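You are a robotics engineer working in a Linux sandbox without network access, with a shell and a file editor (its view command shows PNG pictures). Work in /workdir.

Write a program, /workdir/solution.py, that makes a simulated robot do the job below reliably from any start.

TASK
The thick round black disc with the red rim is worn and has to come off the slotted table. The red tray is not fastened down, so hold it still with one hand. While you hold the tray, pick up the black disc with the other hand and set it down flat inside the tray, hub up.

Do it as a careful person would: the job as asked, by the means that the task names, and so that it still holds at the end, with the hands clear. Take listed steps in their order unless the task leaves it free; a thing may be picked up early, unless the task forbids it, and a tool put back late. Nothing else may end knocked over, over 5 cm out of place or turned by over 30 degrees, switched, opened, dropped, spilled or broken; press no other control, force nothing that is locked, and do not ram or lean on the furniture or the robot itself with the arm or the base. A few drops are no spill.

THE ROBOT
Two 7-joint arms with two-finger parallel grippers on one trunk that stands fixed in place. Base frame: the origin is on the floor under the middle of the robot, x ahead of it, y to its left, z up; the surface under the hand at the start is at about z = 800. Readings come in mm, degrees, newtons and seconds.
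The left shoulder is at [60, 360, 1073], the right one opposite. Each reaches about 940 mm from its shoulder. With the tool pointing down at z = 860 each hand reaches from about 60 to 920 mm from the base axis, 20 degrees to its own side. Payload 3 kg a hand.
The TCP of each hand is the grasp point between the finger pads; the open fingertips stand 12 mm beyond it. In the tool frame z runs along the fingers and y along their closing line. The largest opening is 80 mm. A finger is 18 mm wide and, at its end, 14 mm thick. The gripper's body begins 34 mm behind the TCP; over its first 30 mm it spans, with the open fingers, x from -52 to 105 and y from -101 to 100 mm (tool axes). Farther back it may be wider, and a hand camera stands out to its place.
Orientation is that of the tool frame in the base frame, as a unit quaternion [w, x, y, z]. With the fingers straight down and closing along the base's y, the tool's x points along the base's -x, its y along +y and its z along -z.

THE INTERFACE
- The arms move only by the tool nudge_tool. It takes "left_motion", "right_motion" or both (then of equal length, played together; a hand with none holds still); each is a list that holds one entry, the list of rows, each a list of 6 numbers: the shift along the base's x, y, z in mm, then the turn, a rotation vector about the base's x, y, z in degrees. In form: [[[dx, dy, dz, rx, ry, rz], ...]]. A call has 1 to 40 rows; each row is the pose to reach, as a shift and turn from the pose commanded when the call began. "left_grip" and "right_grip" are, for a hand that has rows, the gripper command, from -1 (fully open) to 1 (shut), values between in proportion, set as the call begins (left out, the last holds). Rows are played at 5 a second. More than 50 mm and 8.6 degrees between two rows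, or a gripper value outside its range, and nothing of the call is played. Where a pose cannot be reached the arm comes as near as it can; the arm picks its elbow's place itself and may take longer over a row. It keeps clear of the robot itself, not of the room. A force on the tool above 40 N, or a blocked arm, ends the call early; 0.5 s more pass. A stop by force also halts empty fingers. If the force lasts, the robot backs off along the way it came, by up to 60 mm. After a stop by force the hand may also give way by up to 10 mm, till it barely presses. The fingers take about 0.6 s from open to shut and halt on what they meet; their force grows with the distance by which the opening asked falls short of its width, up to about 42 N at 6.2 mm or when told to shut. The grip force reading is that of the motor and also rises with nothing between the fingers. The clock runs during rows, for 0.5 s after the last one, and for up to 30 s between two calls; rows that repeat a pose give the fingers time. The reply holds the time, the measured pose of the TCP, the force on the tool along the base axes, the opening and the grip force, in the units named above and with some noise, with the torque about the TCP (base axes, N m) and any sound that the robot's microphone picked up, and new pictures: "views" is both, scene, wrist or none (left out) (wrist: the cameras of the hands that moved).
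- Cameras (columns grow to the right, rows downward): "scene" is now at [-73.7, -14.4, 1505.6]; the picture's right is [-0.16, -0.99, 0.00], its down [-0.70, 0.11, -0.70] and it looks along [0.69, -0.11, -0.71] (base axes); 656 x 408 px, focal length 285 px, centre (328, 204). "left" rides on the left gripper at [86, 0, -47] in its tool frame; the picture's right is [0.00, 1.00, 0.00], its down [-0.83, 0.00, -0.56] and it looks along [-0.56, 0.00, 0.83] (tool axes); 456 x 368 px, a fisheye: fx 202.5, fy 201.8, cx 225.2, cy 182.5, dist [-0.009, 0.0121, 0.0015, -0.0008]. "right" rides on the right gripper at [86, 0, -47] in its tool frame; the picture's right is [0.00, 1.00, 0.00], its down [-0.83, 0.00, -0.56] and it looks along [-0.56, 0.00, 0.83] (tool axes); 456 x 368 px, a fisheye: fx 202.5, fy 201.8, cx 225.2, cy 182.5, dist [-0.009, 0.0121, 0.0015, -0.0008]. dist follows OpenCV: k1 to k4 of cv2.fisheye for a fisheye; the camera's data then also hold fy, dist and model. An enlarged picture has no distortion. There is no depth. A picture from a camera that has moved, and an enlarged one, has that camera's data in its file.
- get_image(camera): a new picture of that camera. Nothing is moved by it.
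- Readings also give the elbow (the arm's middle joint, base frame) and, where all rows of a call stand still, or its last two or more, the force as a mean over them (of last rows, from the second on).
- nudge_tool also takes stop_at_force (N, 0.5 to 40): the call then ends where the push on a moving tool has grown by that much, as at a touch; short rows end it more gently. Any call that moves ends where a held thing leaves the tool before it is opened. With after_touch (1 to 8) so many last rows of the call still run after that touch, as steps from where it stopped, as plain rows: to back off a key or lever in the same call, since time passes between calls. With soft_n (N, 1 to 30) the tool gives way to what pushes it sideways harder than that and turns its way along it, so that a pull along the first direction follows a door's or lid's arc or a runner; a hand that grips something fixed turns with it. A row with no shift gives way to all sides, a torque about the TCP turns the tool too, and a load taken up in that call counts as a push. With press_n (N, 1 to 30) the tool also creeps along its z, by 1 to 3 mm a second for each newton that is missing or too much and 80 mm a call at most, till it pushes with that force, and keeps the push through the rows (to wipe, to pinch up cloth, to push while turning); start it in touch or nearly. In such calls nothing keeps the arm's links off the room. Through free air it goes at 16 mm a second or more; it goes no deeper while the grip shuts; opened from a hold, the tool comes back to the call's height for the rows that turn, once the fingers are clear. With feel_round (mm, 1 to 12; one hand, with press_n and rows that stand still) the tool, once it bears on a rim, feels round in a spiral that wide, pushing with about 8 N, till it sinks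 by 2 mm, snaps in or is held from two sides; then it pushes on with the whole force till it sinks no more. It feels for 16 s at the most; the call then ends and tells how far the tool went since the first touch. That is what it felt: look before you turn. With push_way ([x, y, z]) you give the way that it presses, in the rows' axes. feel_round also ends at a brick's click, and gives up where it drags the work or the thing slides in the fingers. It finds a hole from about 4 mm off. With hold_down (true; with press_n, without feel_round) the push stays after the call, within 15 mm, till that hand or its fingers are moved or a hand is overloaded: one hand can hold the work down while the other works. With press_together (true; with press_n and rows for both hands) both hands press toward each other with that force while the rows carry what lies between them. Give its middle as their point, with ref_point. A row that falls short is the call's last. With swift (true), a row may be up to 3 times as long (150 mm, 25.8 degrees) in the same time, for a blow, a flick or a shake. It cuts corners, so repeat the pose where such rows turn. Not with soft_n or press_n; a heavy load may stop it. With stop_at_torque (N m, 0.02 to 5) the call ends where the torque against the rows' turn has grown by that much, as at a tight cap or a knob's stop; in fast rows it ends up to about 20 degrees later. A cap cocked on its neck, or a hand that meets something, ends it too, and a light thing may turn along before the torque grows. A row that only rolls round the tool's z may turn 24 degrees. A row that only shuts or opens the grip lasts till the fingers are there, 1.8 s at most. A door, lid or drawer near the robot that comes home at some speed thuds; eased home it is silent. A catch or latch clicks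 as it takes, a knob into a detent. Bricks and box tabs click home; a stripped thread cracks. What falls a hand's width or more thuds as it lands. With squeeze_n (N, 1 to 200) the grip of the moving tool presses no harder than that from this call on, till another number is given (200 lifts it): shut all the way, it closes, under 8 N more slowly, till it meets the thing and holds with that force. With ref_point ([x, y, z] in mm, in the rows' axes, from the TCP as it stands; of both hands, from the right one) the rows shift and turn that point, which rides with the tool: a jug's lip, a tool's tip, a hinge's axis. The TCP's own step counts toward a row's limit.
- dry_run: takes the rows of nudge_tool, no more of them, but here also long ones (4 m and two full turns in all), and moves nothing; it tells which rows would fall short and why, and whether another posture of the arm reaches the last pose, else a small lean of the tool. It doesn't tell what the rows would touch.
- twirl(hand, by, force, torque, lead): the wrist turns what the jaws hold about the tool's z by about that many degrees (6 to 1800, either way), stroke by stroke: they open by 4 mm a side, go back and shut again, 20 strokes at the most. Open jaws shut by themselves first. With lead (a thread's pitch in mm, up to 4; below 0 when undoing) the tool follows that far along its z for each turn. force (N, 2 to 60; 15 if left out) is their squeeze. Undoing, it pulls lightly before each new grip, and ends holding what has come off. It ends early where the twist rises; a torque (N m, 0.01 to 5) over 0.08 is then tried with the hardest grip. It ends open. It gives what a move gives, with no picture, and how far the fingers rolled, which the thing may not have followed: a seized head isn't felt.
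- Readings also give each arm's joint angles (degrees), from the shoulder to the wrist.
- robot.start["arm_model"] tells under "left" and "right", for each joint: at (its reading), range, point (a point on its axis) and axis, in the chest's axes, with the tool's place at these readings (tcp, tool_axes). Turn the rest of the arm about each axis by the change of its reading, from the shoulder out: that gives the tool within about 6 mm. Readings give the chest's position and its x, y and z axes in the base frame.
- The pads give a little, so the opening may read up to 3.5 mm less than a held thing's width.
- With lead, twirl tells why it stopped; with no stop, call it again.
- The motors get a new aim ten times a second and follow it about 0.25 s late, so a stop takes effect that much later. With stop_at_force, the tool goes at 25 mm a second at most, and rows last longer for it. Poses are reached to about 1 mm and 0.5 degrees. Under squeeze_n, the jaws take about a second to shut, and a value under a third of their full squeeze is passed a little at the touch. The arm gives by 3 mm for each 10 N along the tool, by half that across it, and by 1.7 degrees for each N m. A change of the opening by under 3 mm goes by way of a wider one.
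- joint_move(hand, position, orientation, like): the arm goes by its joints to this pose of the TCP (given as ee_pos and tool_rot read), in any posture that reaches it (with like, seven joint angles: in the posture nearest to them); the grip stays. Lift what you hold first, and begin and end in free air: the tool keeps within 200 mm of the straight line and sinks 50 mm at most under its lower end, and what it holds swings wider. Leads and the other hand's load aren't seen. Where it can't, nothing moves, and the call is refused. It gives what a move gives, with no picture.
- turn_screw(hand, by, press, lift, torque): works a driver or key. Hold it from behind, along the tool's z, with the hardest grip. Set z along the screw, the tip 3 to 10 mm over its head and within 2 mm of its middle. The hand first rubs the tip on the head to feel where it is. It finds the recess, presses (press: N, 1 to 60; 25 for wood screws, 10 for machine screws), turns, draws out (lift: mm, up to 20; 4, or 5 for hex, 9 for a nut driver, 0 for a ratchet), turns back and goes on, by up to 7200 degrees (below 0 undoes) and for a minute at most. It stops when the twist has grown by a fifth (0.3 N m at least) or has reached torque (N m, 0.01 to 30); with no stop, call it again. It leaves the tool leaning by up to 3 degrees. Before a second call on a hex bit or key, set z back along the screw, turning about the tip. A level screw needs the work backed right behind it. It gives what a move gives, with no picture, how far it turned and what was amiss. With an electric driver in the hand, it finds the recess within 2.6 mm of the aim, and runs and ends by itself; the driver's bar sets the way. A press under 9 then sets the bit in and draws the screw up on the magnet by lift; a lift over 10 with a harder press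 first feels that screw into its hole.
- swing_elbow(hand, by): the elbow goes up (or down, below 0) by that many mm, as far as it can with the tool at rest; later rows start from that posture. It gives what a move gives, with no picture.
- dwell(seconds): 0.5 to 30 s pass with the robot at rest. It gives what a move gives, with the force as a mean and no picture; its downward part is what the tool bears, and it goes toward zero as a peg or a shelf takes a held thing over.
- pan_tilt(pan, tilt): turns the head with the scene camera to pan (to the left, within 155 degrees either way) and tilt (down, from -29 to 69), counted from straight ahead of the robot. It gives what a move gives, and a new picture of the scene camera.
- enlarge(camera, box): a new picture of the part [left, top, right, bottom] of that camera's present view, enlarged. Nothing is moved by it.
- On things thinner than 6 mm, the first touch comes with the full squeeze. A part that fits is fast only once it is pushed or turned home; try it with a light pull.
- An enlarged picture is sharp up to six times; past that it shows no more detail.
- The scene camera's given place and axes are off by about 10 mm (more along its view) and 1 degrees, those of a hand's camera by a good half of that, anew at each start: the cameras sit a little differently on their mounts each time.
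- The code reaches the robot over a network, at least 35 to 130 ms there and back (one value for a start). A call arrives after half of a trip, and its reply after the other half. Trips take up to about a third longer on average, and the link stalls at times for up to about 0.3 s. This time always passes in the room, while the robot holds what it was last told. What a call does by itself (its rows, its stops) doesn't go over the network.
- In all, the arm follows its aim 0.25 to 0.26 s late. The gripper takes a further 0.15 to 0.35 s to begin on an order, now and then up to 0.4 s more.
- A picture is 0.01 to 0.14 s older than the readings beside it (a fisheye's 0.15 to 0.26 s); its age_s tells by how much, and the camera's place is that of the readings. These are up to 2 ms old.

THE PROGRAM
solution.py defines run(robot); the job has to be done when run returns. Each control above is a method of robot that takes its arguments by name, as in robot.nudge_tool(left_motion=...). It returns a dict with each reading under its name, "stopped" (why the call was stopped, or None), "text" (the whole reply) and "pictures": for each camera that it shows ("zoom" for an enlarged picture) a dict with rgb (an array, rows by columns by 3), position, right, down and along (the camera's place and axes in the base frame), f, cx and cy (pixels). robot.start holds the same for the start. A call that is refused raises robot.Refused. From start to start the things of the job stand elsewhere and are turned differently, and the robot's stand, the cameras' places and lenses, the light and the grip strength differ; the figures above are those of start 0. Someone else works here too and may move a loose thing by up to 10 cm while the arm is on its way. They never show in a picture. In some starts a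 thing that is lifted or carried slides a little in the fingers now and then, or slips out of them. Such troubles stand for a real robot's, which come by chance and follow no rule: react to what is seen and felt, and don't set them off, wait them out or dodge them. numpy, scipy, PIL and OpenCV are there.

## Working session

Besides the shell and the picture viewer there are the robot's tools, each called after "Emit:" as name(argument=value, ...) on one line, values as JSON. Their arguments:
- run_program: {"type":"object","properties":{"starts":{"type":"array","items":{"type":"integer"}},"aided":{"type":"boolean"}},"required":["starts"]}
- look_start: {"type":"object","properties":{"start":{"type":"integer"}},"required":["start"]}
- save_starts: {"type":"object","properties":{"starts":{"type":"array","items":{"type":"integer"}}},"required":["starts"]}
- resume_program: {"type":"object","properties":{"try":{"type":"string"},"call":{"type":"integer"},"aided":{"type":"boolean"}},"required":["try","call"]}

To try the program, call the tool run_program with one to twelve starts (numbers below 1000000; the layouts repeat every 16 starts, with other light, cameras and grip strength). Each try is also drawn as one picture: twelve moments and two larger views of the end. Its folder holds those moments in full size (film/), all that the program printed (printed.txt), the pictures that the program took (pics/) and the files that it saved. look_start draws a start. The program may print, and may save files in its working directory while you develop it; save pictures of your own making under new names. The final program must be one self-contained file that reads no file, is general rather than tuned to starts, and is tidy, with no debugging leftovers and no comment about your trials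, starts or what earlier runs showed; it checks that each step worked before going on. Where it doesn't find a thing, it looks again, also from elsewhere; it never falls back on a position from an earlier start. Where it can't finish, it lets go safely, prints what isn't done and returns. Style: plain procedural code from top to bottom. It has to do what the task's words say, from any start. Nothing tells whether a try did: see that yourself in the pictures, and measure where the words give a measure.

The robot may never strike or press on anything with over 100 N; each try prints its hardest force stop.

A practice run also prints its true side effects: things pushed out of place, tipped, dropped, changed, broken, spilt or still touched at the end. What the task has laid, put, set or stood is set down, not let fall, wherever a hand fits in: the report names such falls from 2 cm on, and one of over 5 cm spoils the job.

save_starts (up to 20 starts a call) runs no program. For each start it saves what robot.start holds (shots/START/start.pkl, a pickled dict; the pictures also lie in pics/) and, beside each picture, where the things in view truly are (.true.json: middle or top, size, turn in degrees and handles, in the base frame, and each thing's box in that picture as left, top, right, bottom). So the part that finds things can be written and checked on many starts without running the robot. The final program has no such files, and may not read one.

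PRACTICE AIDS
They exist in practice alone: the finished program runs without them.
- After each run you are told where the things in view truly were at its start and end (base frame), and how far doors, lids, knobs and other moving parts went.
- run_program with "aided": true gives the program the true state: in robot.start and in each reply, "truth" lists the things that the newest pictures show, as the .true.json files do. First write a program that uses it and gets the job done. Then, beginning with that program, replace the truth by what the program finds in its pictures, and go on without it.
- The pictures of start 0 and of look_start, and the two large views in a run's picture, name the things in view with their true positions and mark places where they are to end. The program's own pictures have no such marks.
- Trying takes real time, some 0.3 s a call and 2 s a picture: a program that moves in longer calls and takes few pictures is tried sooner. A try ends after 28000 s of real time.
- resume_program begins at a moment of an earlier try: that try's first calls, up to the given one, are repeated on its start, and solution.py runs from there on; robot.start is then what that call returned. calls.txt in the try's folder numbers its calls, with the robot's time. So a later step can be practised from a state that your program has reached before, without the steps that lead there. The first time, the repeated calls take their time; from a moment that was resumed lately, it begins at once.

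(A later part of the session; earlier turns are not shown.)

```bash
cd /workdir && cat main.py
```

```text
"""Hold the red tray with the left hand and set the black disc into it with the right hand.

Lengths are in mm, angles in degrees, places in the base frame.
A disc pose is (x, y, z of its underside). A tray pose is (x, y, z of its rim, heading), the
heading being the direction across the tray from the table's side to the open side.
A mount is the error of a hand camera's given place and axes (shift, rotation vector).
"""
import cv2
import numpy as np
from scipy.optimize import least_squares
from scipy.spatial.transform import Rotation

TABLE_Z = 800.0
RIGHT_SHOULDER = np.array([60.0, -360.0, 1073.0])
UP = np.array([0.0, 0.0, 1.0])

# The disc: radius and height of its lower edge, its upper edge and the washer on its hub.
DISC_FOOT, DISC_EDGE, DISC_WASHER = (74.8, 1.5), (72.2, 16.5), (12.4, 31.3)
DISC_BACK = 17.0
HUB_WIDTH = 54.0

# The tray: half its outer length and width, its depth, the height and thickness of its walls.
TRAY_HALF = np.array([198.8, 148.5])
TRAY_DEPTH, WALL_HEIGHT, WALL_WIDTH = 70.0, 65.0, 18.0

# Views of the tray that calibrate the left camera (along, across, twist of the hand, lean).
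TRAY_VIEWS = [(-25, 40, -90, 0), (45, 40, -270, 0), (0, 20, -180, 25)]
HOLD_SPOT = (190.0, 100.0)   # on the left end wall, near the open corner (along, across)
# Spots for the disc (along, across, twist of the hand), clear of the clamp and the left arm.
TRAY_SPOTS = [(-52, 11, 45), (-68, 11, 45), (-55, 25, 0)]
CARRY_Z = TABLE_Z + 165.0    # at this TCP height the disc clears the clamp
TRIES = 6
MOUNT_SPREAD = [4.0, 4.0, 12.0, 0.6, 0.6, 0.6]

# Places from which a hand's camera searches for a thing that is not in view.
LEFT_LOOKOUTS = [(520, 100, 1100), (650, 150, 1080), (420, 0, 1100), (500, 300, 1100)]
RIGHT_LOOKOUTS = [(620, -380, 1080), (760, -280, 1050), (720, -540, 1050), (450, -420, 1080)]


# ---------------------------------------------------------------- cameras

def eye(pic, mount):
    """The camera's place and axes, corrected by its mount."""
    axes = np.array([pic["right"], pic["down"], pic["along"]], float)
    turn = Rotation.from_rotvec(mount[3:], degrees=True).as_matrix()
    return np.asarray(pic["position"]) + mount[:3] @ axes, turn @ axes


def colours_at(pic, mount, points):
    """The colours at a 2-D array of points; NaN where out of view or behind the own fingers."""
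    place, axes = eye(pic, mount)
    x, y, z = np.moveaxis((points - place) @ axes.T, -1, 0)
    if pic.get("model") == "fisheye":
        off = np.hypot(x, y) + 1e-9
        angle = np.arctan2(off, z)
        scale = angle * np.polyval([*pic["dist"][::-1], 1.0], angle ** 2) / off
        low = np.degrees(np.arctan2(y, z))
        hidden = (angle > 1.05) | (low > 35) | ((low > 14) & (np.abs(x) > 0.25 * np.hypot(y, z)))
    else:
        scale, hidden = 1.0 / np.maximum(z, 1.0), z < 1.0
    cols = (pic["cx"] + pic["f"] * x * scale).astype(np.float32)
    rows = (pic["cy"] + pic.get("fy", pic["f"]) * y * scale).astype(np.float32)
    height, width = pic["rgb"].shape[:2]
    colours = cv2.remap(pic["rgb"].astype(np.float32), cols, rows, cv2.INTER_LINEAR)
    colours[hidden | (cols < 1) | (cols > width - 2) | (rows < 1) | (rows > height - 2)] = np.nan
    return colours


def plan_view(pic, mount, level, cell):
    """The picture as seen from above on a level plane in front of the robot, and that grid."""
    xs, ys = np.meshgrid(np.arange(150, 1200, cell), np.arange(-900, 650, cell), indexing="ij")
    grid = np.dstack([xs, ys, np.full(xs.shape, level)])
    return colours_at(pic, mount, grid), grid


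def brightness(colours):
    """The red channel: high on both the table and the tray, low on the disc."""
    return colours[..., 0]


def paleness(colours):
    """Low on the red tray, near zero on everything grey."""
    return (colours[..., 1] + colours[..., 2]) / 2 - colours[..., 0]


def trace(pic, mount, points, normals, shade, reach):
    """Near each point, the steepest rise of the shade along the normal, as a camera ray.

    Also tells which points are in view and at which of them an edge was found.
    """
    steps = np.linspace(-reach, reach, 41)
    values = shade(colours_at(pic, mount, points[:, None] + steps[:, None] * normals[:, None]))
    seen = np.isfinite(values).all(axis=1)
    values = cv2.GaussianBlur(np.nan_to_num(values), (9, 1), 1.5)
    rise = values[:, 4:] - values[:, :-4]
    best = rise.argmax(axis=1)
    found = seen & (np.ptp(values, axis=1) > 12) & (best > 0) & (best < rise.shape[1] - 1)
    place, axes = eye(pic, mount)
    return (points + steps[best + 2, None] * normals - place) @ axes.T, seen, found


def misses(pic, mount, outline, pose, rays):
    """How far each traced ray passes from its place on the outline."""
    place, axes = eye(pic, mount)
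    points, normals = outline(pose, place)
    rays = rays @ axes
    hits = place + rays * ((points[:, 2] - place[2]) / rays[:, 2])[:, None]
    return ((hits - points) * normals).sum(axis=1) / np.linalg.norm(normals, axis=1)


def fit(pics, guesses, mount, outline, shade, spread, pose=None, reaches=(22, 12, 6, 5)):
    """Fit one pose to the edges in the pictures, starting from a guess for each picture.

    Several pictures, taken with the hand turned differently, also give the mount. spread says
    how far each number may be from the expected pose. Returns the pose, the mount and, for
    each picture, which outline points are in view and which of them lie on an edge.
    """
    expected = np.r_[guesses[0] if pose is None else pose, mount]
    leeway = np.r_[spread, MOUNT_SPREAD if len(pics) > 1 else np.zeros(6)]
    free = leeway > 0
    change = np.zeros(free.sum())

    def unpack(change):
        values = expected.copy()
        values[free] += change * leeway[free]
        return values[:-6], values[-6:]

    def errors(change):
        pose, mount = unpack(change)
        off = np.concatenate([misses(pic, mount, outline, pose, rays)[found]
                              for pic, (rays, _, found) in zip(pics, traces)])
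        damped = np.sign(off) * np.sqrt(np.log1p((off / (reach / 5)) ** 2)) * reach / 5
        return np.r_[1.2 * damped, change]

    for reach in reaches:
        traces = [trace(pic, mount, *outline(guess, eye(pic, mount)[0]), shade, reach)
                  for pic, guess in zip(pics, guesses)]
        change = least_squares(errors, change, max_nfev=25).x
        pose, mount = unpack(change)
        guesses = [pose] * len(pics)
    marks = [(seen, found & (np.abs(misses(pic, mount, outline, pose, rays)) < 2.0))
             for pic, (rays, seen, found) in zip(pics, traces)]
    return pose, mount, marks


def borne_out(mark, part=slice(None), share=0.6, least=12):
    """Whether enough of the visible points in this part of an outline lie on an edge."""
    seen, on_edge = mark
    return on_edge[part].sum() >= max(least, share * seen[part].sum())


# ---------------------------------------------------------------- the tray

def tray_axes(tray):
    """Unit vectors along the tray (to the left) and across it (to the open side)."""
    sin, cos = np.sin(np.radians(tray[3])), np.cos(np.radians(tray[3]))
    return np.array([[sin, -cos, 0.0], [cos, sin, 0.0]])


def on_tray(tray, along, across, above):
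    return tray[:3] + np.array([along, across]) @ tray_axes(tray) + above * UP


def tray_outline(tray, place):
    """30 points on each of the left end, the open side and the right end, with their normals.

    The fourth side lies under the table. A wall seen from outside ends at its foot.
    """
    length, width = TRAY_HALF
    ends, side = np.linspace(-85, width - 22, 30), np.linspace(22 - length, length - 22, 30)
    flat = np.vstack([np.c_[np.full(30, length), ends], np.c_[side, np.full(30, width)],
                      np.c_[np.full(30, -length), ends]])
    points = tray[:3] + flat @ tray_axes(tray)
    normals = np.repeat([[1, 0], [0, 1], [-1, 0]], 30, axis=0) @ tray_axes(tray)
    points[((place - points) * normals).sum(axis=1) > 0, 2] -= WALL_HEIGHT
    return points, normals


def rough_tray(pic, mount):
    """A rough tray pose from the largest red patch, or None."""
    level = TABLE_Z - 50
    colours, grid = plan_view(pic, mount, level, 4.0)
    red = (-paleness(colours) > 0.45 * brightness(colours)) & (brightness(colours) > 40)
    red = cv2.morphologyEx(red.astype(np.uint8), cv2.MORPH_OPEN, np.ones((5, 5), np.uint8))
    count, labels, stats, _ = cv2.connectedComponentsWithStats(red)
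    if count < 2:
        return None
    patch = grid[labels == 1 + stats[1:, cv2.CC_STAT_AREA].argmax()][:, :2]
    if len(patch) * 4.0 ** 2 < TRAY_HALF.prod():
        return None
    centre, sides, angle = cv2.minAreaRect(patch.astype(np.float32))
    tray = np.array([*centre, level, angle + (90 if sides[0] > sides[1] else 0)])
    if tray_axes(tray)[1, :2] @ centre > 0:
        tray[3] += 180
    tray[3] %= 360
    return tray


def tray_fits(mark):
    """Whether the left end and the open side are both where the pose puts them."""
    return borne_out(mark, slice(0, 30), least=6) and borne_out(mark, slice(30, 60), least=6)


def spot_tray(pic, mount):
    """The pose of the tray in a picture from above it, or None."""
    guess = rough_tray(pic, mount)
    if guess is None:
        return None
    tray, _, marks = fit([pic], [guess], mount, tray_outline, paleness, [30, 30, 20, 5],
                         reaches=(35, 15, 6, 5))
    return tray if tray_fits(marks[0]) else None


# ---------------------------------------------------------------- the disc

def ring(count):
    angles = np.linspace(0, 2 * np.pi, count, endpoint=False)
    return np.c_[np.cos(angles), np.sin(angles), np.zeros(count)]


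def disc_outline(disc, place):
    """72 points on the disc's silhouette, then 24 round its washer; normals point to the light."""
    out, small = ring(72), ring(24)
    foot = disc + DISC_FOOT[0] * out + DISC_FOOT[1] * UP
    edge = disc + DISC_EDGE[0] * out + DISC_EDGE[1] * UP
    slopes = [((p - place) * out).sum(axis=1) / (place[2] - p[:, 2]) for p in (foot, edge)]
    silhouette = np.where((slopes[0] > slopes[1])[:, None], foot, edge)
    washer = disc + DISC_WASHER[0] * small + DISC_WASHER[1] * UP
    return np.vstack([silhouette, washer]), np.vstack([out, -0.4 * small])


def disc_fits(mark):
    """Whether the silhouette and the washer both agree with a disc that lies flat, hub up."""
    return borne_out(mark, slice(0, 72), 0.55, 20) and borne_out(mark, slice(72, 96), 0.4, 0)


def spot_disc(pic, mount, level):
    """The pose of the disc on a surface at this level, or None: a dark round patch that fits."""
    cell = 4.0
    colours, grid = plan_view(pic, mount, level + DISC_BACK, cell)
    light = cv2.GaussianBlur(np.log(brightness(colours) + 10), (3, 3), 0)
    contrast = []
    for way in ring(24)[:, :2]:
        near, mid, far = (np.roll(light, -np.round(way * r / cell).astype(int), (0, 1))
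                          for r in (35, 60, 98))
        contrast.append(np.clip((far - np.maximum(near, mid)) / 0.6, 0, 1))
    score = np.nansum(contrast, axis=0) / np.maximum(np.isfinite(contrast).sum(axis=0), 18)
    score = cv2.GaussianBlur(score, (7, 7), 0)
    for _ in range(3):
        best = np.unravel_index(score.argmax(), score.shape)
        if score[best] < 0.35:
            break
        guess = grid[best] - DISC_BACK * UP
        disc, _, marks = fit([pic], [guess], mount, disc_outline, brightness, [30, 30, 15])
        if disc_fits(marks[0]):
            return disc
        score[np.linalg.norm(grid - grid[best], axis=2) < 50] = 0
    return None


# ---------------------------------------------------------------- moving

def attitude(yaw, lean):
    """Fingers down, turned by yaw about the vertical; a lean raises the camera's side."""
    return Rotation.from_euler("ZY", [yaw, 180 + lean], degrees=True)


def tcp(now, hand):
    return np.array(now[hand + "_ee_pos"], float)


def move(robot, now, hand, place, angles=None, step=35.0, **options):
    """Move a hand straight to a place and a (yaw, lean). Returns whether it got there."""
    held = Rotation.from_quat(np.roll(now[hand + "_tool_rot"], -1))
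    axes = held.as_matrix()
    least = {"left": -180, "right": -90}[hand]
    yaw = (np.degrees(np.arctan2(-axes[0, 1], axes[1, 1])) - least) % 360 + least
    first = np.array([yaw, np.degrees(np.arcsin(axes[2, 0]))])
    turn = np.zeros(2) if angles is None else np.asarray(angles) - first
    shift = place - tcp(now, hand)
    count = int(min(38, 1 + max(np.linalg.norm(shift) / step, np.linalg.norm(turn) / 7.5)))
    rows = []
    for part in np.r_[np.arange(1, count + 1) / count, 1, 1]:
        spin = (attitude(*(first + part * turn)) * held.inv()).as_rotvec(degrees=True)
        rows.append(np.r_[part * shift, spin].tolist())
    now.update(robot.nudge_tool(**{hand + "_motion": [rows]}, **options))
    return not now["stopped"] and np.linalg.norm(tcp(now, hand) - place) < 8


def rise(robot, now, hand, height, step=25.0):
    """Go straight up to this height, unless the hand is above it already."""
    lack = height - tcp(now, hand)[2]
    return lack < 5 or move(robot, now, hand, tcp(now, hand) + lack * UP, step=step)


def look(robot, now, hand, place, angles=None):
    """Move a hand and return its camera's picture from there."""
    move(robot, now, hand, np.asarray(place, float), angles, views="wrist")
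    return now["pictures"][hand]


def set_grip(robot, now, hand, grip, **options):
    """Open (-1) or shut (1) the fingers, with the hand at rest."""
    now.update(robot.nudge_tool(**{hand + "_motion": [[[0.0] * 6] * 6], hand + "_grip": grip},
                                **options))


def holds(now, hand, width):
    return abs(now[hand + "_opening"] - width) < 6 and now[hand + "_finger_force"] > 5


def in_reach(place, yaw, lean):
    """Whether the right arm gets its TCP there without being fully stretched."""
    fingers = attitude(yaw, lean).apply(UP)
    back = RIGHT_SHOULDER - (place - 207 * fingers)
    along = back @ fingers
    return np.hypot(along, np.linalg.norm(back - along * fingers) - 88) < 705


def drawn_in(place, yaw, lean):
    """The place, moved towards the right shoulder till it is in reach."""
    way = (RIGHT_SHOULDER - place) * [1, 1, 0]
    while not in_reach(place, yaw, lean):
        place = place + 10 * way / np.linalg.norm(way)
    return place


# ---------------------------------------------------------------- holding the tray

def find_tray(robot, now):
    """A rough pose of the tray, from the pictures at hand or else from the lookouts."""
    for pic in now["pictures"].values():
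        tray = rough_tray(pic, np.zeros(6))
        if tray is not None:
            return tray
    for place in LEFT_LOOKOUTS:
        tray = rough_tray(look(robot, now, "left", place, (0, 0)), np.zeros(6))
        if tray is not None:
            return tray
    return None


def measure_tray(robot, now, tray):
    """The tray's pose and the left camera's mount from several views above it, or None."""
    pics, guesses = [], []
    for along, across, twist, lean in TRAY_VIEWS:
        place = on_tray(tray, along, across, 290)
        pics.append(look(robot, now, "left", place, (tray[3] + twist, lean)))
        guesses.append(spot_tray(pics[-1], np.zeros(6)))
        if guesses[-1] is None:
            return None
    tray, mount, marks = fit(pics, guesses, np.zeros(6), tray_outline, paleness, [30, 30, 30, 5])
    return (tray, mount) if all(tray_fits(mark) for mark in marks) else None


def grip_tray(robot, now, tray, mount):
    """Pinch the tray's left end wall. Returns the pose of the held tray, or None."""
    angles = (tray[3] - 180, 0)
    move(robot, now, "left", on_tray(tray, *HOLD_SPOT, 200), angles, left_grip=-1)
    pic = look(robot, now, "left", on_tray(tray, *HOLD_SPOT, 55), angles)
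    tray, _, marks = fit([pic], [tray], mount, tray_outline, paleness, [5, 5, 0, 0.3],
                         reaches=(12, 6, 5))
    if not tray_fits(marks[0]):
        return None
    if not move(robot, now, "left", on_tray(tray, *HOLD_SPOT, -9), angles, stop_at_force=4):
        return None
    set_grip(robot, now, "left", 1, squeeze_n=30, views="wrist")
    _, _, marks = fit([now["pictures"]["left"]], [tray], mount, tray_outline, paleness,
                      [2, 2, 0, 0], reaches=(10,))
    in_place = borne_out(marks[0], slice(30, 60), least=4)
    return tray if in_place and holds(now, "left", WALL_WIDTH) else None


def release_tray(robot, now):
    set_grip(robot, now, "left", -1)
    rise(robot, now, "left", TABLE_Z + 200)


def hold_tray(robot, now):
    """Find the tray and take hold of it. Returns its pose and the left mount, or None."""
    for _ in range(TRIES):
        rough = find_tray(robot, now)
        if rough is None:
            return None
        measured = measure_tray(robot, now, rough)
        if measured is None:
            continue
        tray = grip_tray(robot, now, *measured)
        if tray is not None:
            return tray, measured[1]
        release_tray(robot, now)
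        look(robot, now, "left", LEFT_LOOKOUTS[0], (0, 0))
    return None


# ---------------------------------------------------------------- moving the disc

def inside(tray, disc):
    """Whether a disc with this pose lies on the tray's floor."""
    offset = disc - on_tray(tray, 0, 0, -TRAY_DEPTH)
    return abs(offset[2]) < 15 and (np.abs(tray_axes(tray) @ offset) < TRAY_HALF - 85).all()


def find_disc(robot, now, mount, tray):
    """The disc on the table or in the tray, from where the hand is or else from the lookouts."""
    rise(robot, now, "right", CARRY_Z)
    views = [(tcp(now, "right"), None)] + [(place, (0, 0)) for place in RIGHT_LOOKOUTS]
    views.append((on_tray(tray, -70, 20, 260), (0, 0)))
    for place, angles in views:
        pic = look(robot, now, "right", place, angles)
        for level in (TABLE_Z, tray[2] - TRAY_DEPTH):
            disc = spot_disc(pic, mount, level)
            if disc is not None and (abs(disc[2] - TABLE_Z) < 45 or inside(tray, disc)):
                return disc
    return None


def grip_angles(disc, tray):
    """The (yaw, lean) pairs that reach the hub, best first.

    Upright is best, and with the camera pointing away from the clamp at the table's edge.
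    """
    pairs = []
    for yaw in tray[3] + np.array([0, 45, -45, 22, -90]):
        leans = [lean for lean in range(0, 41, 5)
                 if in_reach(disc + 30 * UP, yaw, lean) and in_reach(disc + 75 * UP, yaw, lean)]
        pairs += [(yaw, lean) for lean in leans[:1]]
    return sorted(pairs, key=lambda pair: pair[1])


def calibrate_right(robot, now, disc, angles):
    """The right camera's mount from two views of the disc on the table, or None."""
    pics, guesses = [], []
    for view in ((0, 0), angles):
        place = drawn_in(np.array([disc[0], disc[1], CARRY_Z]), *view)
        pics.append(look(robot, now, "right", place, view))
        disc = spot_disc(pics[-1], np.zeros(6), TABLE_Z)
        if disc is None:
            return None
        guesses.append(disc)
    disc, mount, marks = fit(pics, guesses, np.zeros(6), disc_outline, brightness, [30, 30, 2],
                             pose=np.array([disc[0], disc[1], TABLE_Z]))
    return (disc, mount) if all(disc_fits(mark) for mark in marks) else None


def follow_disc(pic, mount, disc):
    """The disc's pose brought up to date, or None if it is no longer about there."""
    moved, _, marks = fit([pic], [disc], mount, disc_outline, brightness, [10, 10, 3],
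                          reaches=(15, 8, 5))
    return moved if disc_fits(marks[0]) else None


def grip_disc(robot, now, disc, mount, angles):
    """Take the disc by its hub. Returns "held", "blocked" or "missed"."""
    above = drawn_in(np.array([disc[0], disc[1], CARRY_Z]), *angles)
    move(robot, now, "right", above, angles, right_grip=-1)
    if not move(robot, now, "right", disc + 75 * UP, angles, stop_at_force=4, views="wrist"):
        return "blocked"
    disc = follow_disc(now["pictures"]["right"], mount, disc)
    if disc is None:
        return "missed"
    move(robot, now, "right", disc + 62 * UP, angles)
    move(robot, now, "right", disc + 18 * UP, angles, step=3, stop_at_force=3, views="wrist")
    touch = tcp(now, "right")[2]
    disc = follow_disc(now["pictures"]["right"], mount, disc)
    if disc is None or np.linalg.norm((disc - tcp(now, "right"))[:2]) > 6:
        return "missed"
    if touch > disc[2] + DISC_BACK + 22:
        return "blocked"
    move(robot, now, "right", np.array([disc[0], disc[1], touch + 0.7]), angles)
    set_grip(robot, now, "right", 1)
    return "held" if holds(now, "right", HUB_WIDTH) else "missed"


def set_down(robot, now, spot, angles):
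    """Lower the held disc till it rests with the TCP at about this spot. True if it does."""
    if not move(robot, now, "right", spot + 20 * UP, angles, stop_at_force=5) and \
            (tcp(now, "right")[2] > spot[2] + 30 or not holds(now, "right", HUB_WIDTH)):
        return False
    move(robot, now, "right", spot - 20 * UP, angles, step=3, stop_at_force=5)
    return bool(now["stopped"]) and abs(tcp(now, "right")[2] - spot[2]) < 16


def carry_to_tray(robot, now, tray, disc, angles):
    """Lift the disc, carry it over the clamp and set it on the tray's floor, then let go.

    If no spot in the tray can be reached, the disc is put back where it lay.
    """
    start = tcp(now, "right")
    above = drawn_in(np.array([start[0], start[1], CARRY_Z]), *angles)
    move(robot, now, "right", start + 80 * UP, angles, step=15)
    if holds(now, "right", HUB_WIDTH):
        move(robot, now, "right", above, angles, step=15)
    for along, across, twist in TRAY_SPOTS:
        if not holds(now, "right", HUB_WIDTH):
            break
        turned = (tray[3] + twist, angles[1])
        spot = on_tray(tray, along, across, start[2] - disc[2] - TRAY_DEPTH)
        rise(robot, now, "right", CARRY_Z)
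        if move(robot, now, "right", np.array([spot[0], spot[1], CARRY_Z]), turned, step=25) and \
                set_down(robot, now, spot, turned):
            break
    else:
        if holds(now, "right", HUB_WIDTH):
            rise(robot, now, "right", CARRY_Z)
            move(robot, now, "right", above, angles, step=25)
            set_down(robot, now, start, angles)


def release_disc(robot, now):
    set_grip(robot, now, "right", -1)
    rise(robot, now, "right", CARRY_Z)


def move_disc(robot, now, tray):
    """Get the disc into the held tray. Returns what went wrong, or None."""
    mount, calibrated, blocked = np.zeros(6), False, 0
    for attempt in range(TRIES + 1):
        disc = find_disc(robot, now, mount, tray)
        if disc is None:
            return "no disc lying flat and hub up was found"
        if inside(tray, disc):
            return None
        if attempt == TRIES or not holds(now, "left", WALL_WIDTH):
            break
        choices = grip_angles(disc, tray)
        if not choices:
            return "the disc is out of reach"
        angles = choices[blocked % len(choices)]
        if not calibrated:
            measured = calibrate_right(robot, now, disc, angles)
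            if measured is None:
                continue
            (disc, mount), calibrated = measured, True
        outcome = grip_disc(robot, now, disc, mount, angles)
        blocked += outcome == "blocked"
        if outcome == "held":
            carry_to_tray(robot, now, tray, disc, angles)
        release_disc(robot, now)
    return "the disc could not be moved into the held tray"


def run(robot):
    now = dict(robot.start)
    held = hold_tray(robot, now)
    if held is None:
        print("Not done: the tray could not be found and held; the disc was left alone.")
        return
    tray, left_mount = held
    trouble = move_disc(robot, now, tray)
    move(robot, now, "right", np.array([520.0, -330.0, TABLE_Z + 250]), (90, 0))
    release_tray(robot, now)
    if trouble is None:
        pic = look(robot, now, "left", on_tray(tray, 0, 60, 250))
        disc = spot_disc(pic, left_mount, tray[2] - TRAY_DEPTH)
        if disc is None or not inside(tray, disc):
            trouble = "the last look did not show the disc flat in the tray"
    print(f"Not done: {trouble}." if trouble else "Done: the disc lies in the tray, hub up.")
```

```bash
cd /workdir && cat devwrap.py && cat runs/009_start3/printed.txt
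```

```text
# ---- development wrapper
_run = run
def _logged(name):
    f = globals()[name]
    def g(*a, **k):
        r = f(*a, **k)
        with np.printoptions(precision=1, suppress=True, linewidth=200):
            if name == "fit":
                print("     fit", a[3].__name__, r[0], r[1] if len(a[0]) > 1 else "", [(int(s[:-24].sum()), int(e[:-24].sum()), int(s[-24:].sum()), int(e[-24:].sum())) if len(s) == 96 else [(int(s[i:i+30].sum()), int(e[i:i+30].sum())) for i in (0, 30, 60)] for s, e in r[2]])
            else:
                print("==", name, r)
        return r
    globals()[name] = g
for _n in ("fit", "grip_disc", "set_down", "find_disc", "hold_tray"):
    _logged(_n)
def run(robot):
    class R:
        start = robot.start; Refused = robot.Refused; n = 0
        def __getattr__(self, name):
            def call(**k):
                r = getattr(robot, name)(**k); R.n += 1
                h = "left" if "left_motion" in k else "right"
                tr = [(o["centre"], o["tilt"]) for o in r.get("truth", []) if o["name"] == ("round black disc" if h == "right" else "red tray") and "centre" in o]
                ex = [l[:150] for l in r["text"].split("\n") if not l.startswith(("left_", "right_", "chest", "head", "t:")) and "allow" not in l]
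                print(R.n, r["t"], h, r[h + "_ee_pos"], "F", r.get(h + "_mean force", r[h + "_force"]), "op", r[h + "_opening"], r[h + "_finger_force"], tr[:1] or "", ex or "")
                return r
            return call
    _run(R())
1 2.4 left [548.4, 28.8, 1039.4] F [0.04, -0.57, 0.07] op 80.3 0.0 [([614.0, 16.0, 717.0], 0)] 
     fit tray_outline [610.9  15.4 748.5 137.7]  [[(30, 23), (30, 30), (30, 24)]]
2 8.3 left [597.3, 80.0, 1040.7] F [0.28, 0.07, 0.23] op 80.3 0.1 [([614.0, 16.0, 717.0], 0)] 
     fit tray_outline [617.5  18.9 748.5 137.8]  [[(30, 27), (30, 30), (30, 26)]]
3 11.9 left [580.4, 33.8, 1039.7] F [-0.03, 0.14, 0.17] op 80.3 0.0 [([614.0, 16.0, 717.0], 0)] 
     fit tray_outline [613.1  21.8 751.9 137.8]  [[(28, 24), (30, 30), (27, 25)]]
     fit tray_outline [614.1  16.7 752.7 137.3] [ 1.8  3.6 -1.   0.2  0.5 -0.2] [[(30, 23), (30, 30), (30, 24)], [(30, 24), (30, 30), (30, 27)], [(28, 24), (30, 30), (27, 26)]]
4 14.7 left [669.7, 225.5, 953.0] F [0.28, 0.35, -0.23] op 80.3 0.1 [([614.0, 16.0, 717.0], 0)] 
5 16.6 left [669.5, 222.2, 808.1] F [0.08, -0.03, -0.72] op 80.3 0.1 [([614.0, 16.0, 717.0], 0)] 
     fit tray_outline [617.5  16.9 752.7 137.5]  [[(30, 25), (22, 22), (0, 0)]]
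6 20.2 left [672.0, 224.9, 744.3] F [0.28, -0.23, 0.12] op 80.3 0.0 [([614.0, 16.0, 717.0], 0)] 
7 23.8 left [671.9, 224.6, 744.3] F [-0.72, -1.0, 0.11] op 17.8 30.4 [([615.0, 18.0, 717.0], 0)] 
     fit tray_outline [619.3  18.9 752.7 137.5]  [[(8, 6), (14, 14), (0, 0)]]
== hold_tray (array([617.5,  16.9, 752.7, 137.5]), array([ 1.8,  3.6, -1. ,  0.2,  0.5, -0.2]))
8 24.9 right [537.1, -299.5, 1095.1] F [0.02, -0.26, 0.19] op 80.0 0.1 [([820.0, -262.0, 821.0], 0)] 
     fit disc_outline [ 818.1 -255.7  804.1]  [(72, 58, 24, 18)]
== find_disc [ 818.1 -255.7  804.1]
9 27.9 right [817.7, -255.9, 964.8] F [0.75, -0.13, 0.12] op 80.0 0.1 [([820.0, -262.0, 821.0], 0)] 
     fit disc_outline [ 816.9 -259.2  805.9]  [(72, 60, 24, 24)]
10 32.8 right [817.8, -259.1, 965.3] F [-0.11, -0.2, -0.12] op 80.0 0.0 [([820.0, -262.0, 821.0], 0)] 
     fit disc_outline [ 820.7 -263.6  805.3]  [(72, 69, 24, 24)]
     fit disc_outline [ 819.9 -260.7  800.1] [-0.6  0.   6.2 -0.2  0.2  0.1] [(72, 61, 24, 24), (72, 69, 24, 24)]
11 34.2 right [819.2, -260.7, 965.0] F [0.25, 0.24, 0.19] op 80.0 0.1 [([820.0, -262.0, 821.0], 0)] 
12 38.8 right [820.0, -261.5, 874.7] F [0.01, 0.01, -0.03] op 80.0 0.1 [([820.0, -262.0, 821.0], 0)] 
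     fit disc_outline [ 819.8 -260.5  800.4]  [(58, 47, 24, 24)]
13 40.0 right [819.7, -259.9, 862.5] F [0.13, 0.12, -0.22] op 80.0 0.1 [([820.0, -262.0, 821.0], 0)] 
14 43.3 right [820.6, -260.2, 828.5] F [-1.1, -0.3, 1.5] op 80.0 0.1 [([821.0, -262.0, 820.0], 0)] ["stopped in row 14 (right hand): the force on the tool changed by as much as was asked; the commanded pose now lies on the row's line, as far along as "]
     fit disc_outline [ 819.9 -260.7  800.1]  [(28, 21, 24, 22)]
15 44.5 right [819.7, -260.3, 828.6] F [-0.15, 0.23, 0.29] op 80.0 0.0 [([821.0, -262.0, 821.0], 0)] 
16 46.7 right [819.7, -260.2, 828.8] F [-0.04, -0.02, -0.04] op 53.1 38.5 [([821.0, -261.0, 821.0], 0)] 
== grip_disc held
17 48.7 right [819.8, -260.7, 907.4] F [-1.05, 1.1, 0.48] op 0.1 29.5 [([821.0, -262.0, 821.0], 0)] ['stopped in row 8 (right hand): the held thing left the tool; the commanded pose is now the measured one']
18 51.3 right [819.9, -260.7, 907.7] F [0.18, -0.07, 0.1] op 79.5 0.1 [([821.0, -262.0, 821.0], 0)] 
19 52.9 right [819.4, -260.2, 964.4] F [-0.31, -0.01, 0.17] op 79.5 0.2 [([821.0, -262.0, 821.0], 0)] 
20 54.0 right [819.4, -260.3, 964.3] F [0.04, -0.22, 0.01] op 79.5 0.1 [([821.0, -262.0, 821.0], 0)] 
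     fit disc_outline [ 820.7 -261.3  799.7]  [(72, 69, 24, 24)]
== find_disc [ 820.7 -261.3  799.7]
21 55.3 right [821.0, -261.3, 965.4] F [-0.25, -0.19, 0.28] op 79.5 0.1 [([821.0, -262.0, 821.0], 0)] 
22 59.9 right [819.9, -261.6, 875.2] F [-0.25, -0.01, 0.21] op 79.5 0.1 [([821.0, -262.0, 821.0], 0)] 
     fit disc_outline [ 820.6 -260.9  800.6]  [(60, 46, 24, 24)]
23 61.1 right [820.5, -260.8, 862.0] F [0.17, -0.1, -0.11] op 79.5 0.0 [([821.0, -262.0, 821.0], 0)] 
24 64.4 right [821.9, -261.2, 828.7] F [-0.2, 0.8, 0.0] op 79.5 0.1 [([821.0, -262.0, 821.0], 0)] ["stopped in row 14 (right hand): the force on the tool changed by as much as was asked; the commanded pose now lies on the row's line, as far along as "]
     fit disc_outline [ 820.2 -261.1  800.1]  [(28, 22, 24, 21)]
25 65.7 right [819.7, -260.9, 828.8] F [-0.12, -0.04, 0.13] op 79.5 0.0 [([821.0, -262.0, 821.0], 0)] 
26 67.8 right [819.7, -260.9, 828.8] F [0.13, -0.01, 0.09] op 52.9 38.3 [([821.0, -262.0, 821.0], 0)] 
== grip_disc held
27 69.8 right [819.7, -260.7, 909.0] F [-1.03, 0.35, -0.06] op 0.0 30.1 [([822.0, -262.0, 821.0], 0)] ['stopped in row 8 (right hand): the held thing left the tool; the commanded pose is now the measured one']
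28 72.2 right [819.7, -260.7, 909.1] F [0.06, 0.08, 0.0] op 79.8 0.0 [([822.0, -262.0, 821.0], 0)] 
29 73.8 right [820.1, -260.4, 965.0] F [-0.32, 0.25, 0.15] op 79.8 0.0 [([822.0, -262.0, 821.0], 0)] 
30 74.9 right [820.1, -260.4, 965.0] F [0.16, 0.0, -0.17] op 79.8 0.0 [([822.0, -262.0, 821.0], 0)] 
     fit disc_outline [ 821.4 -261.1  799.9]  [(72, 69, 24, 24)]
== find_disc [ 821.4 -261.1  799.9]
31 76.2 right [821.2, -261.1, 965.1] F [-0.23, 0.07, 0.0] op 79.8 0.0 [([822.0, -262.0, 821.0], 0)] 
32 80.8 right [820.9, -260.8, 875.0] F [0.18, 0.1, 0.04] op 79.8 0.0 [([822.0, -262.0, 821.0], 0)] 
     fit disc_outline [ 821.4 -260.5  800.6]  [(60, 47, 24, 24)]
33 82.0 right [822.0, -260.4, 862.8] F [0.19, -0.01, -0.16] op 79.8 0.0 [([822.0, -262.0, 821.0], 0)] 
34 85.3 right [821.1, -260.3, 828.6] F [0.0, 0.0, 0.8] op 79.8 0.1 [([822.0, -262.0, 820.0], 0)] ["stopped in row 14 (right hand): the force on the tool changed by as much as was asked; the commanded pose now lies on the row's line, as far along as "]
     fit disc_outline [ 821.7 -260.9  800.3]  [(29, 23, 24, 22)]
35 86.5 right [821.3, -261.8, 828.7] F [0.55, -0.4, 0.46] op 79.8 0.2 [([822.0, -262.0, 820.0], 0)] 
36 88.7 right [821.1, -261.7, 828.7] F [-0.07, 0.21, 0.19] op 52.7 37.9 [([822.0, -262.0, 821.0], 0)] 
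== grip_disc held
37 90.7 right [821.9, -261.7, 908.1] F [-0.96, 0.24, 0.86] op 0.0 28.9 [([822.0, -262.0, 821.0], 0)] ['stopped in row 8 (right hand): the held thing left the tool; the commanded pose is now the measured one']
38 93.3 right [821.9, -261.7, 908.2] F [0.13, 0.04, 0.12] op 79.6 0.0 [([822.0, -262.0, 821.0], 0)] 
39 94.8 right [821.9, -261.6, 965.5] F [-0.17, 0.05, 0.48] op 79.6 0.0 [([822.0, -262.0, 821.0], 0)] 
40 96.0 right [821.5, -261.9, 965.1] F [-0.03, -0.27, -0.01] op 79.6 0.1 [([822.0, -262.0, 821.0], 0)] 
     fit disc_outline [ 821.5 -261.3  800. ]  [(72, 70, 24, 24)]
== find_disc [ 821.5 -261.3  800. ]
41 97.3 right [822.4, -260.7, 965.1] F [0.48, -0.08, 0.27] op 79.6 0.0 [([822.0, -262.0, 821.0], 0)] 
42 101.8 right [821.7, -261.3, 874.2] F [-0.2, 0.01, 0.05] op 79.6 0.1 [([822.0, -262.0, 821.0], 0)] 
     fit disc_outline [ 821.7 -260.8  800.4]  [(59, 48, 24, 24)]
43 103.0 right [821.5, -261.0, 863.3] F [0.2, -0.2, -0.04] op 79.6 0.1 [([822.0, -262.0, 821.0], 0)] 
44 106.4 right [821.7, -260.6, 828.4] F [0.6, 0.0, 0.4] op 79.6 0.0 [([823.0, -262.0, 820.0], 0)] ["stopped in row 14 (right hand): the force on the tool changed by as much as was asked; the commanded pose now lies on the row's line, as far along as "]
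     fit disc_outline [ 821.9 -260.7  800.2]  [(28, 21, 24, 21)]
45 107.6 right [821.0, -260.8, 829.6] F [0.27, -0.09, 0.21] op 79.6 0.0 [([822.0, -262.0, 821.0], 0)] 
46 109.7 right [821.0, -260.8, 829.6] F [-0.09, -0.15, 0.0] op 52.9 38.3 [([822.0, -262.0, 821.0], 0)] 
== grip_disc held
47 111.9 right [821.6, -260.2, 909.1] F [0.12, 0.25, -1.57] op 52.9 38.2 [([823.0, -261.0, 900.0], 1)] 
48 113.7 right [820.8, -261.8, 965.4] F [-0.03, -0.28, -1.32] op 52.9 37.8 [([822.0, -263.0, 956.0], 1)] 
49 115.4 right [736.2, -175.6, 965.6] F [-1.0, 0.9, 1.1] op 0.0 26.7 [([814.0, -254.0, 821.0], 0)] ['heard: thud', 'stopped in row 7 (right hand): the held thing left the tool; the commanded pose is now the measured one']
50 118.0 right [737.0, -177.4, 964.8] F [-0.09, -0.04, 0.06] op 80.2 0.1 [([814.0, -254.0, 821.0], 0)] 
51 119.2 right [737.0, -177.4, 964.8] F [-0.37, -0.23, -0.35] op 80.2 0.0 [([814.0, -254.0, 821.0], 0)] 
     fit disc_outline [ 759.2 -185.1  826. ]  [(72, 20, 24, 5)]
     fit disc_outline [ 815.2 -252.4  801.6]  [(48, 39, 24, 12)]
== find_disc [ 815.2 -252.4  801.6]
52 121.2 right [815.2, -252.0, 965.1] F [0.01, -0.35, -0.05] op 80.2 0.1 [([814.0, -254.0, 821.0], 0)] 
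53 125.7 right [815.3, -252.1, 876.2] F [0.26, -0.02, -0.42] op 80.2 0.1 [([814.0, -254.0, 821.0], 0)] 
     fit disc_outline [ 813.6 -253.1  800.3]  [(60, 40, 24, 24)]
54 126.9 right [813.3, -254.1, 862.3] F [0.06, -0.18, -0.2] op 80.2 0.1 [([814.0, -254.0, 821.0], 0)] 
55 130.2 right [813.8, -252.9, 828.5] F [0.6, 0.4, 0.6] op 80.2 0.0 [([815.0, -254.0, 821.0], 0)] ["stopped in row 14 (right hand): the force on the tool changed by as much as was asked; the commanded pose now lies on the row's line, as far along as "]
     fit disc_outline [ 814.  -253.2  800. ]  [(28, 23, 24, 22)]
56 131.4 right [814.1, -252.8, 829.4] F [-0.39, 0.15, 0.11] op 80.2 0.1 [([815.0, -254.0, 821.0], 0)] 
57 133.6 right [814.1, -252.8, 829.3] F [0.22, -0.09, 0.19] op 53.0 37.9 [([815.0, -254.0, 821.0], 0)] 
== grip_disc held
58 135.7 right [814.5, -253.0, 909.6] F [-0.06, 0.25, -0.96] op 52.0 33.6 [([815.0, -254.0, 894.0], 0)] 
59 137.0 right [814.8, -253.2, 943.0] F [0.4, 0.4, 0.9] op 0.1 28.3 [([815.0, -254.0, 821.0], 0)] ['stopped in row 4 (right hand): the held thing left the tool; the commanded pose is now the measured one']
60 139.6 right [814.7, -253.3, 942.3] F [-0.09, 0.09, -0.03] op 79.7 0.0 [([815.0, -254.0, 821.0], 0)] 
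61 140.7 right [814.7, -252.9, 965.0] F [-0.19, 0.06, 0.23] op 79.7 0.0 [([815.0, -254.0, 821.0], 0)] 
62 141.9 right [814.8, -253.0, 965.0] F [0.03, 0.13, -0.16] op 79.7 0.0 [([815.0, -254.0, 821.0], 0)] 
     fit disc_outline [ 726.4 -118.7  807.7]  [(58, 20, 24, 0)]
     fit disc_outline [ 814.5 -252.8  799.7]  [(72, 64, 24, 24)]
== find_disc [ 814.5 -252.8  799.7]
63 143.3 right [814.7, -253.0, 965.0] F [0.02, -0.22, -0.04] op 79.7 0.1 [([815.0, -254.0, 821.0], 0)] 
64 147.9 right [813.5, -252.3, 873.9] F [-0.26, -0.11, 0.04] op 79.7 0.0 [([815.0, -254.0, 821.0], 0)] 
     fit disc_outline [ 814.2 -252.6  800.4]  [(60, 44, 24, 24)]
65 149.1 right [815.4, -253.1, 863.0] F [0.04, 0.18, -0.13] op 79.7 0.2 [([815.0, -254.0, 821.0], 0)] 
66 152.4 right [814.0, -253.0, 828.6] F [-0.1, 1.3, 0.1] op 79.7 0.0 [([816.0, -254.0, 821.0], 0)] ["stopped in row 14 (right hand): the force on the tool changed by as much as was asked; the commanded pose now lies on the row's line, as far along as "]
     fit disc_outline [ 814.8 -252.8  800.3]  [(28, 22, 24, 21)]
67 153.6 right [814.9, -252.7, 828.7] F [-0.11, 0.13, 0.33] op 79.7 0.0 [([816.0, -254.0, 821.0], 0)] 
68 155.8 right [814.9, -253.1, 828.7] F [0.0, 0.0, -0.04] op 52.9 38.4 [([815.0, -254.0, 821.0], 0)] 
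== grip_disc held
69 157.9 right [814.9, -252.6, 908.7] F [-0.21, 0.0, -1.41] op 52.9 38.0 [([815.0, -253.0, 901.0], 0)] 
70 159.7 right [815.1, -253.0, 964.9] F [-0.16, 0.06, -1.14] op 52.9 37.7 [([816.0, -254.0, 957.0], 0)] 
71 163.4 right [574.0, -14.6, 965.6] F [-0.18, 0.27, -1.7] op 52.9 38.1 [([575.0, -15.0, 958.0], 0)] 
72 173.8 right [574.4, -14.0, 731.4] F [0.02, 0.34, -1.78] op 52.9 38.2 [([575.0, -14.0, 723.0], 0)] 
73 176.1 right [574.9, -13.3, 713.3] F [-0.4, -0.2, 0.1] op 52.9 38.1 [([575.0, -13.0, 705.0], 0)] ["stopped in row 9 (right hand): the force on the tool changed by as much as was asked; the commanded pose now lies on the row's line, as far along as t"]
== set_down True
74 178.6 right [574.9, -13.4, 713.3] F [-0.05, -0.08, -0.05] op 80.0 0.0 [([575.0, -13.0, 705.0], 0)] 
75 181.8 right [573.4, -13.6, 964.5] F [-0.43, -0.05, 0.09] op 80.0 0.0 [([575.0, -13.0, 705.0], 0)] 
76 182.9 right [573.4, -13.6, 964.4] F [0.1, 0.25, -0.12] op 80.0 0.2 [([575.0, -13.0, 705.0], 0)] 
     fit disc_outline [384.6  32.1 807.3]  [(53, 17, 24, 1)]
     fit disc_outline [349.5 -41.3 789.1]  [(63, 11, 24, 0)]
     fit disc_outline [ 690.3 -146.4  829.7]  [(37, 19, 14, 0)]
     fit disc_outline [575.  -12.1 684.5]  [(72, 72, 24, 24)]
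== find_disc [575.  -12.1 684.5]
77 186.9 right [520.7, -329.4, 1050.2] F [0.07, -0.31, 0.34] op 80.0 0.2 [([575.0, -13.0, 705.0], 0)] 
78 189.5 left [671.4, 224.8, 744.4] F [0.01, 0.06, -0.09] op 79.0 0.0 [([615.0, 18.0, 717.0], 0)] 
79 192.6 left [670.9, 224.6, 999.6] F [-0.31, 0.15, 0.46] op 79.0 0.1 [([615.0, 18.0, 717.0], 0)] 
80 194.8 left [572.7, 57.2, 1001.8] F [-0.31, -0.45, 0.34] op 79.0 0.1 [([615.0, 18.0, 717.0], 0)] 
     fit disc_outline [576.7 -14.3 681.5]  [(72, 72, 24, 24)]
Done: the disc lies in the tray, hub up.
```

```bash
cd /workdir && for d in runs/00[89]_start*; do echo $d; grep -B1 "grip_disc held" $d/printed.txt | grep -o "op [0-9.]* [0-9.]*" | tr '\n' ';'; echo; grep -c "left the tool" $d/printed.txt; done; ls runs; ls runs/009_start3 runs/009_start3/film
```

```text
runs/008_start0
op 53.4 42.7;op 52.1 41.9;
2
runs/008_start1
op 53.4 35.0;op 53.2 35.1;
1
runs/009_start2
op 53.8 30.5;
0
runs/009_start3
op 53.1 38.5;op 52.9 38.3;op 52.7 37.9;op 52.9 38.3;op 53.0 37.9;op 52.9 38.4;
5
runs/009_start4
op 53.1 24.9;
0
runs/009_start5
op 53.4 44.3;
0
runs/009_start6
op 53.7 29.8;
0
runs/009_start7
op 52.7 44.5;
0
002_start1
003_start0
004_start0
005_start0
006_start15
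007_start0
007_start1
008_start0
008_start1
009_start2
009_start3
009_start4
009_start5
009_start6
009_start7
runs/009_start3:
calls.txt
film
film.png
pics
printed.txt
solution.py

runs/009_start3/film:
00_0s.png
01_15s.png
02_34s.png
03_47s.png
04_60s.png
05_72s.png
06_93s.png
07_108s.png
08_121s.png
09_140s.png
10_174s.png
11_195s.png
```

```bash
cd /workdir && grep -n "right" runs/008_start0/printed.txt | cut -c1-220 | sed -n 1,60p
```

```text
15:8 26.0 right [491.6, -357.1, 1039.4] F [-0.08, -0.09, 0.11] op 79.8 0.1 [([640.0, -503.0, 821.0], 0)] 
18:9 28.4 right [619.7, -503.5, 964.9] F [1.03, -0.36, -0.05] op 79.8 0.0 [([640.0, -503.0, 821.0], 0)] 
20:10 33.4 right [617.1, -504.6, 964.8] F [0.45, -0.34, 0.33] op 79.8 0.1 [([640.0, -503.0, 821.0], 0)] 
23:11 34.9 right [638.1, -502.3, 964.3] F [0.4, 0.11, 0.07] op 79.8 0.0 [([640.0, -503.0, 821.0], 0)] 
24:12 39.5 right [639.4, -503.0, 874.5] F [0.28, 0.08, 0.13] op 79.8 0.2 [([640.0, -503.0, 821.0], 0)] 
26:13 40.8 right [638.5, -501.7, 863.3] F [0.47, -0.17, 0.12] op 79.8 0.0 [([640.0, -503.0, 821.0], 0)] 
27:14 44.2 right [639.1, -501.1, 828.7] F [-0.3, -0.2, 1.9] op 79.8 0.0 [([640.0, -503.0, 820.0], 0)] ["stopped in row 14 (right hand): the force on the tool changed by as much as was asked; the commanded pose now lies o
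29:15 45.5 right [639.6, -503.1, 829.1] F [-0.04, -0.14, -0.17] op 79.8 0.1 [([640.0, -504.0, 821.0], 0)] 
30:16 47.7 right [639.1, -502.9, 828.8] F [0.04, 0.16, -0.12] op 53.4 42.7 [([640.0, -504.0, 821.0], 0)] 
32:17 49.9 right [639.3, -503.4, 909.4] F [0.38, 0.25, -0.97] op 53.4 42.0 [([640.0, -504.0, 901.0], 0)] 
33:18 51.8 right [639.3, -503.0, 964.0] F [0.08, 0.19, -1.81] op 53.4 41.7 [([640.0, -504.0, 956.0], 0)] 
34:19 55.3 right [618.5, -182.6, 965.3] F [0.0, 3.4, 0.2] op 0.0 29.6 [([623.0, -286.0, 823.0], 2)] ['heard: thud', 'stopped in row 15 (right hand): the held thing left the tool; the commanded pose is now the measured on
35:20 57.8 right [618.9, -185.5, 965.7] F [-0.09, 0.09, -0.05] op 80.0 0.1 [([623.0, -286.0, 823.0], 2)] 
36:21 59.0 right [618.9, -185.5, 965.7] F [0.17, -0.15, -0.5] op 80.0 0.1 [([623.0, -286.0, 823.0], 2)] 
39:22 61.2 right [621.2, -286.0, 964.6] F [-0.09, -0.35, -0.07] op 80.0 0.1 [([623.0, -286.0, 823.0], 2)] 
40:23 65.8 right [624.4, -284.6, 875.3] F [-0.22, -0.31, -0.17] op 80.0 0.0 [([623.0, -286.0, 823.0], 2)] 
42:24 67.1 right [622.2, -284.9, 863.4] F [0.22, -0.38, 0.01] op 80.0 0.0 [([623.0, -286.0, 823.0], 2)] 
43:25 70.1 right [621.1, -285.1, 836.0] F [0.3, -1.4, 1.3] op 80.0 0.1 [([623.0, -286.0, 823.0], 2)] ["stopped in row 12 (right hand): the force on the tool changed by as much as was asked; the commanded pose now lies on
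45:26 71.4 right [621.6, -284.7, 836.7] F [1.21, -1.17, -0.33] op 80.0 0.1 [([623.0, -286.0, 823.0], 2)] 
46:27 73.6 right [622.0, -284.6, 837.0] F [1.05, -1.01, 0.27] op 52.1 41.9 [([624.0, -286.0, 824.0], 2)] 
48:28 75.9 right [621.6, -285.0, 916.6] F [-0.3, 0.22, -1.05] op 52.2 42.2 [([623.0, -286.0, 903.0], 2)] 
49:29 77.7 right [620.8, -284.9, 965.9] F [-0.17, -0.15, -1.32] op 52.2 41.8 [([622.0, -286.0, 952.0], 2)] 
50:30 80.7 right [612.0, -49.0, 963.4] F [0.14, 0.8, -1.37] op 52.2 42.0 [([614.0, -49.0, 950.0], 3)] 
51:31 83.6 right [613.4, -49.3, 915.9] F [-0.3, 0.1, 0.0] op 0.0 14.7 [([615.0, -46.0, 705.0], 0)] ['heard: thud', 'stopped in row 2 (right hand): the held thing left the tool; the commanded pose is now the measured one'
53:32 86.0 right [613.3, -49.1, 916.1] F [0.15, -0.07, 0.17] op 79.9 0.0 [([614.0, -46.0, 705.0], 0)] 
54:33 87.4 right [614.0, -48.7, 964.8] F [0.27, -0.2, 0.24] op 79.9 0.1 [([614.0, -46.0, 705.0], 0)] 
55:34 88.7 right [613.5, -48.9, 964.7] F [0.09, -0.05, 0.05] op 79.9 0.1 [([614.0, -46.0, 705.0], 0)] 
61:35 92.6 right [521.3, -327.2, 1049.4] F [-0.16, -0.23, 0.1] op 79.9 0.1 [([614.0, -46.0, 705.0], 0)] 
```

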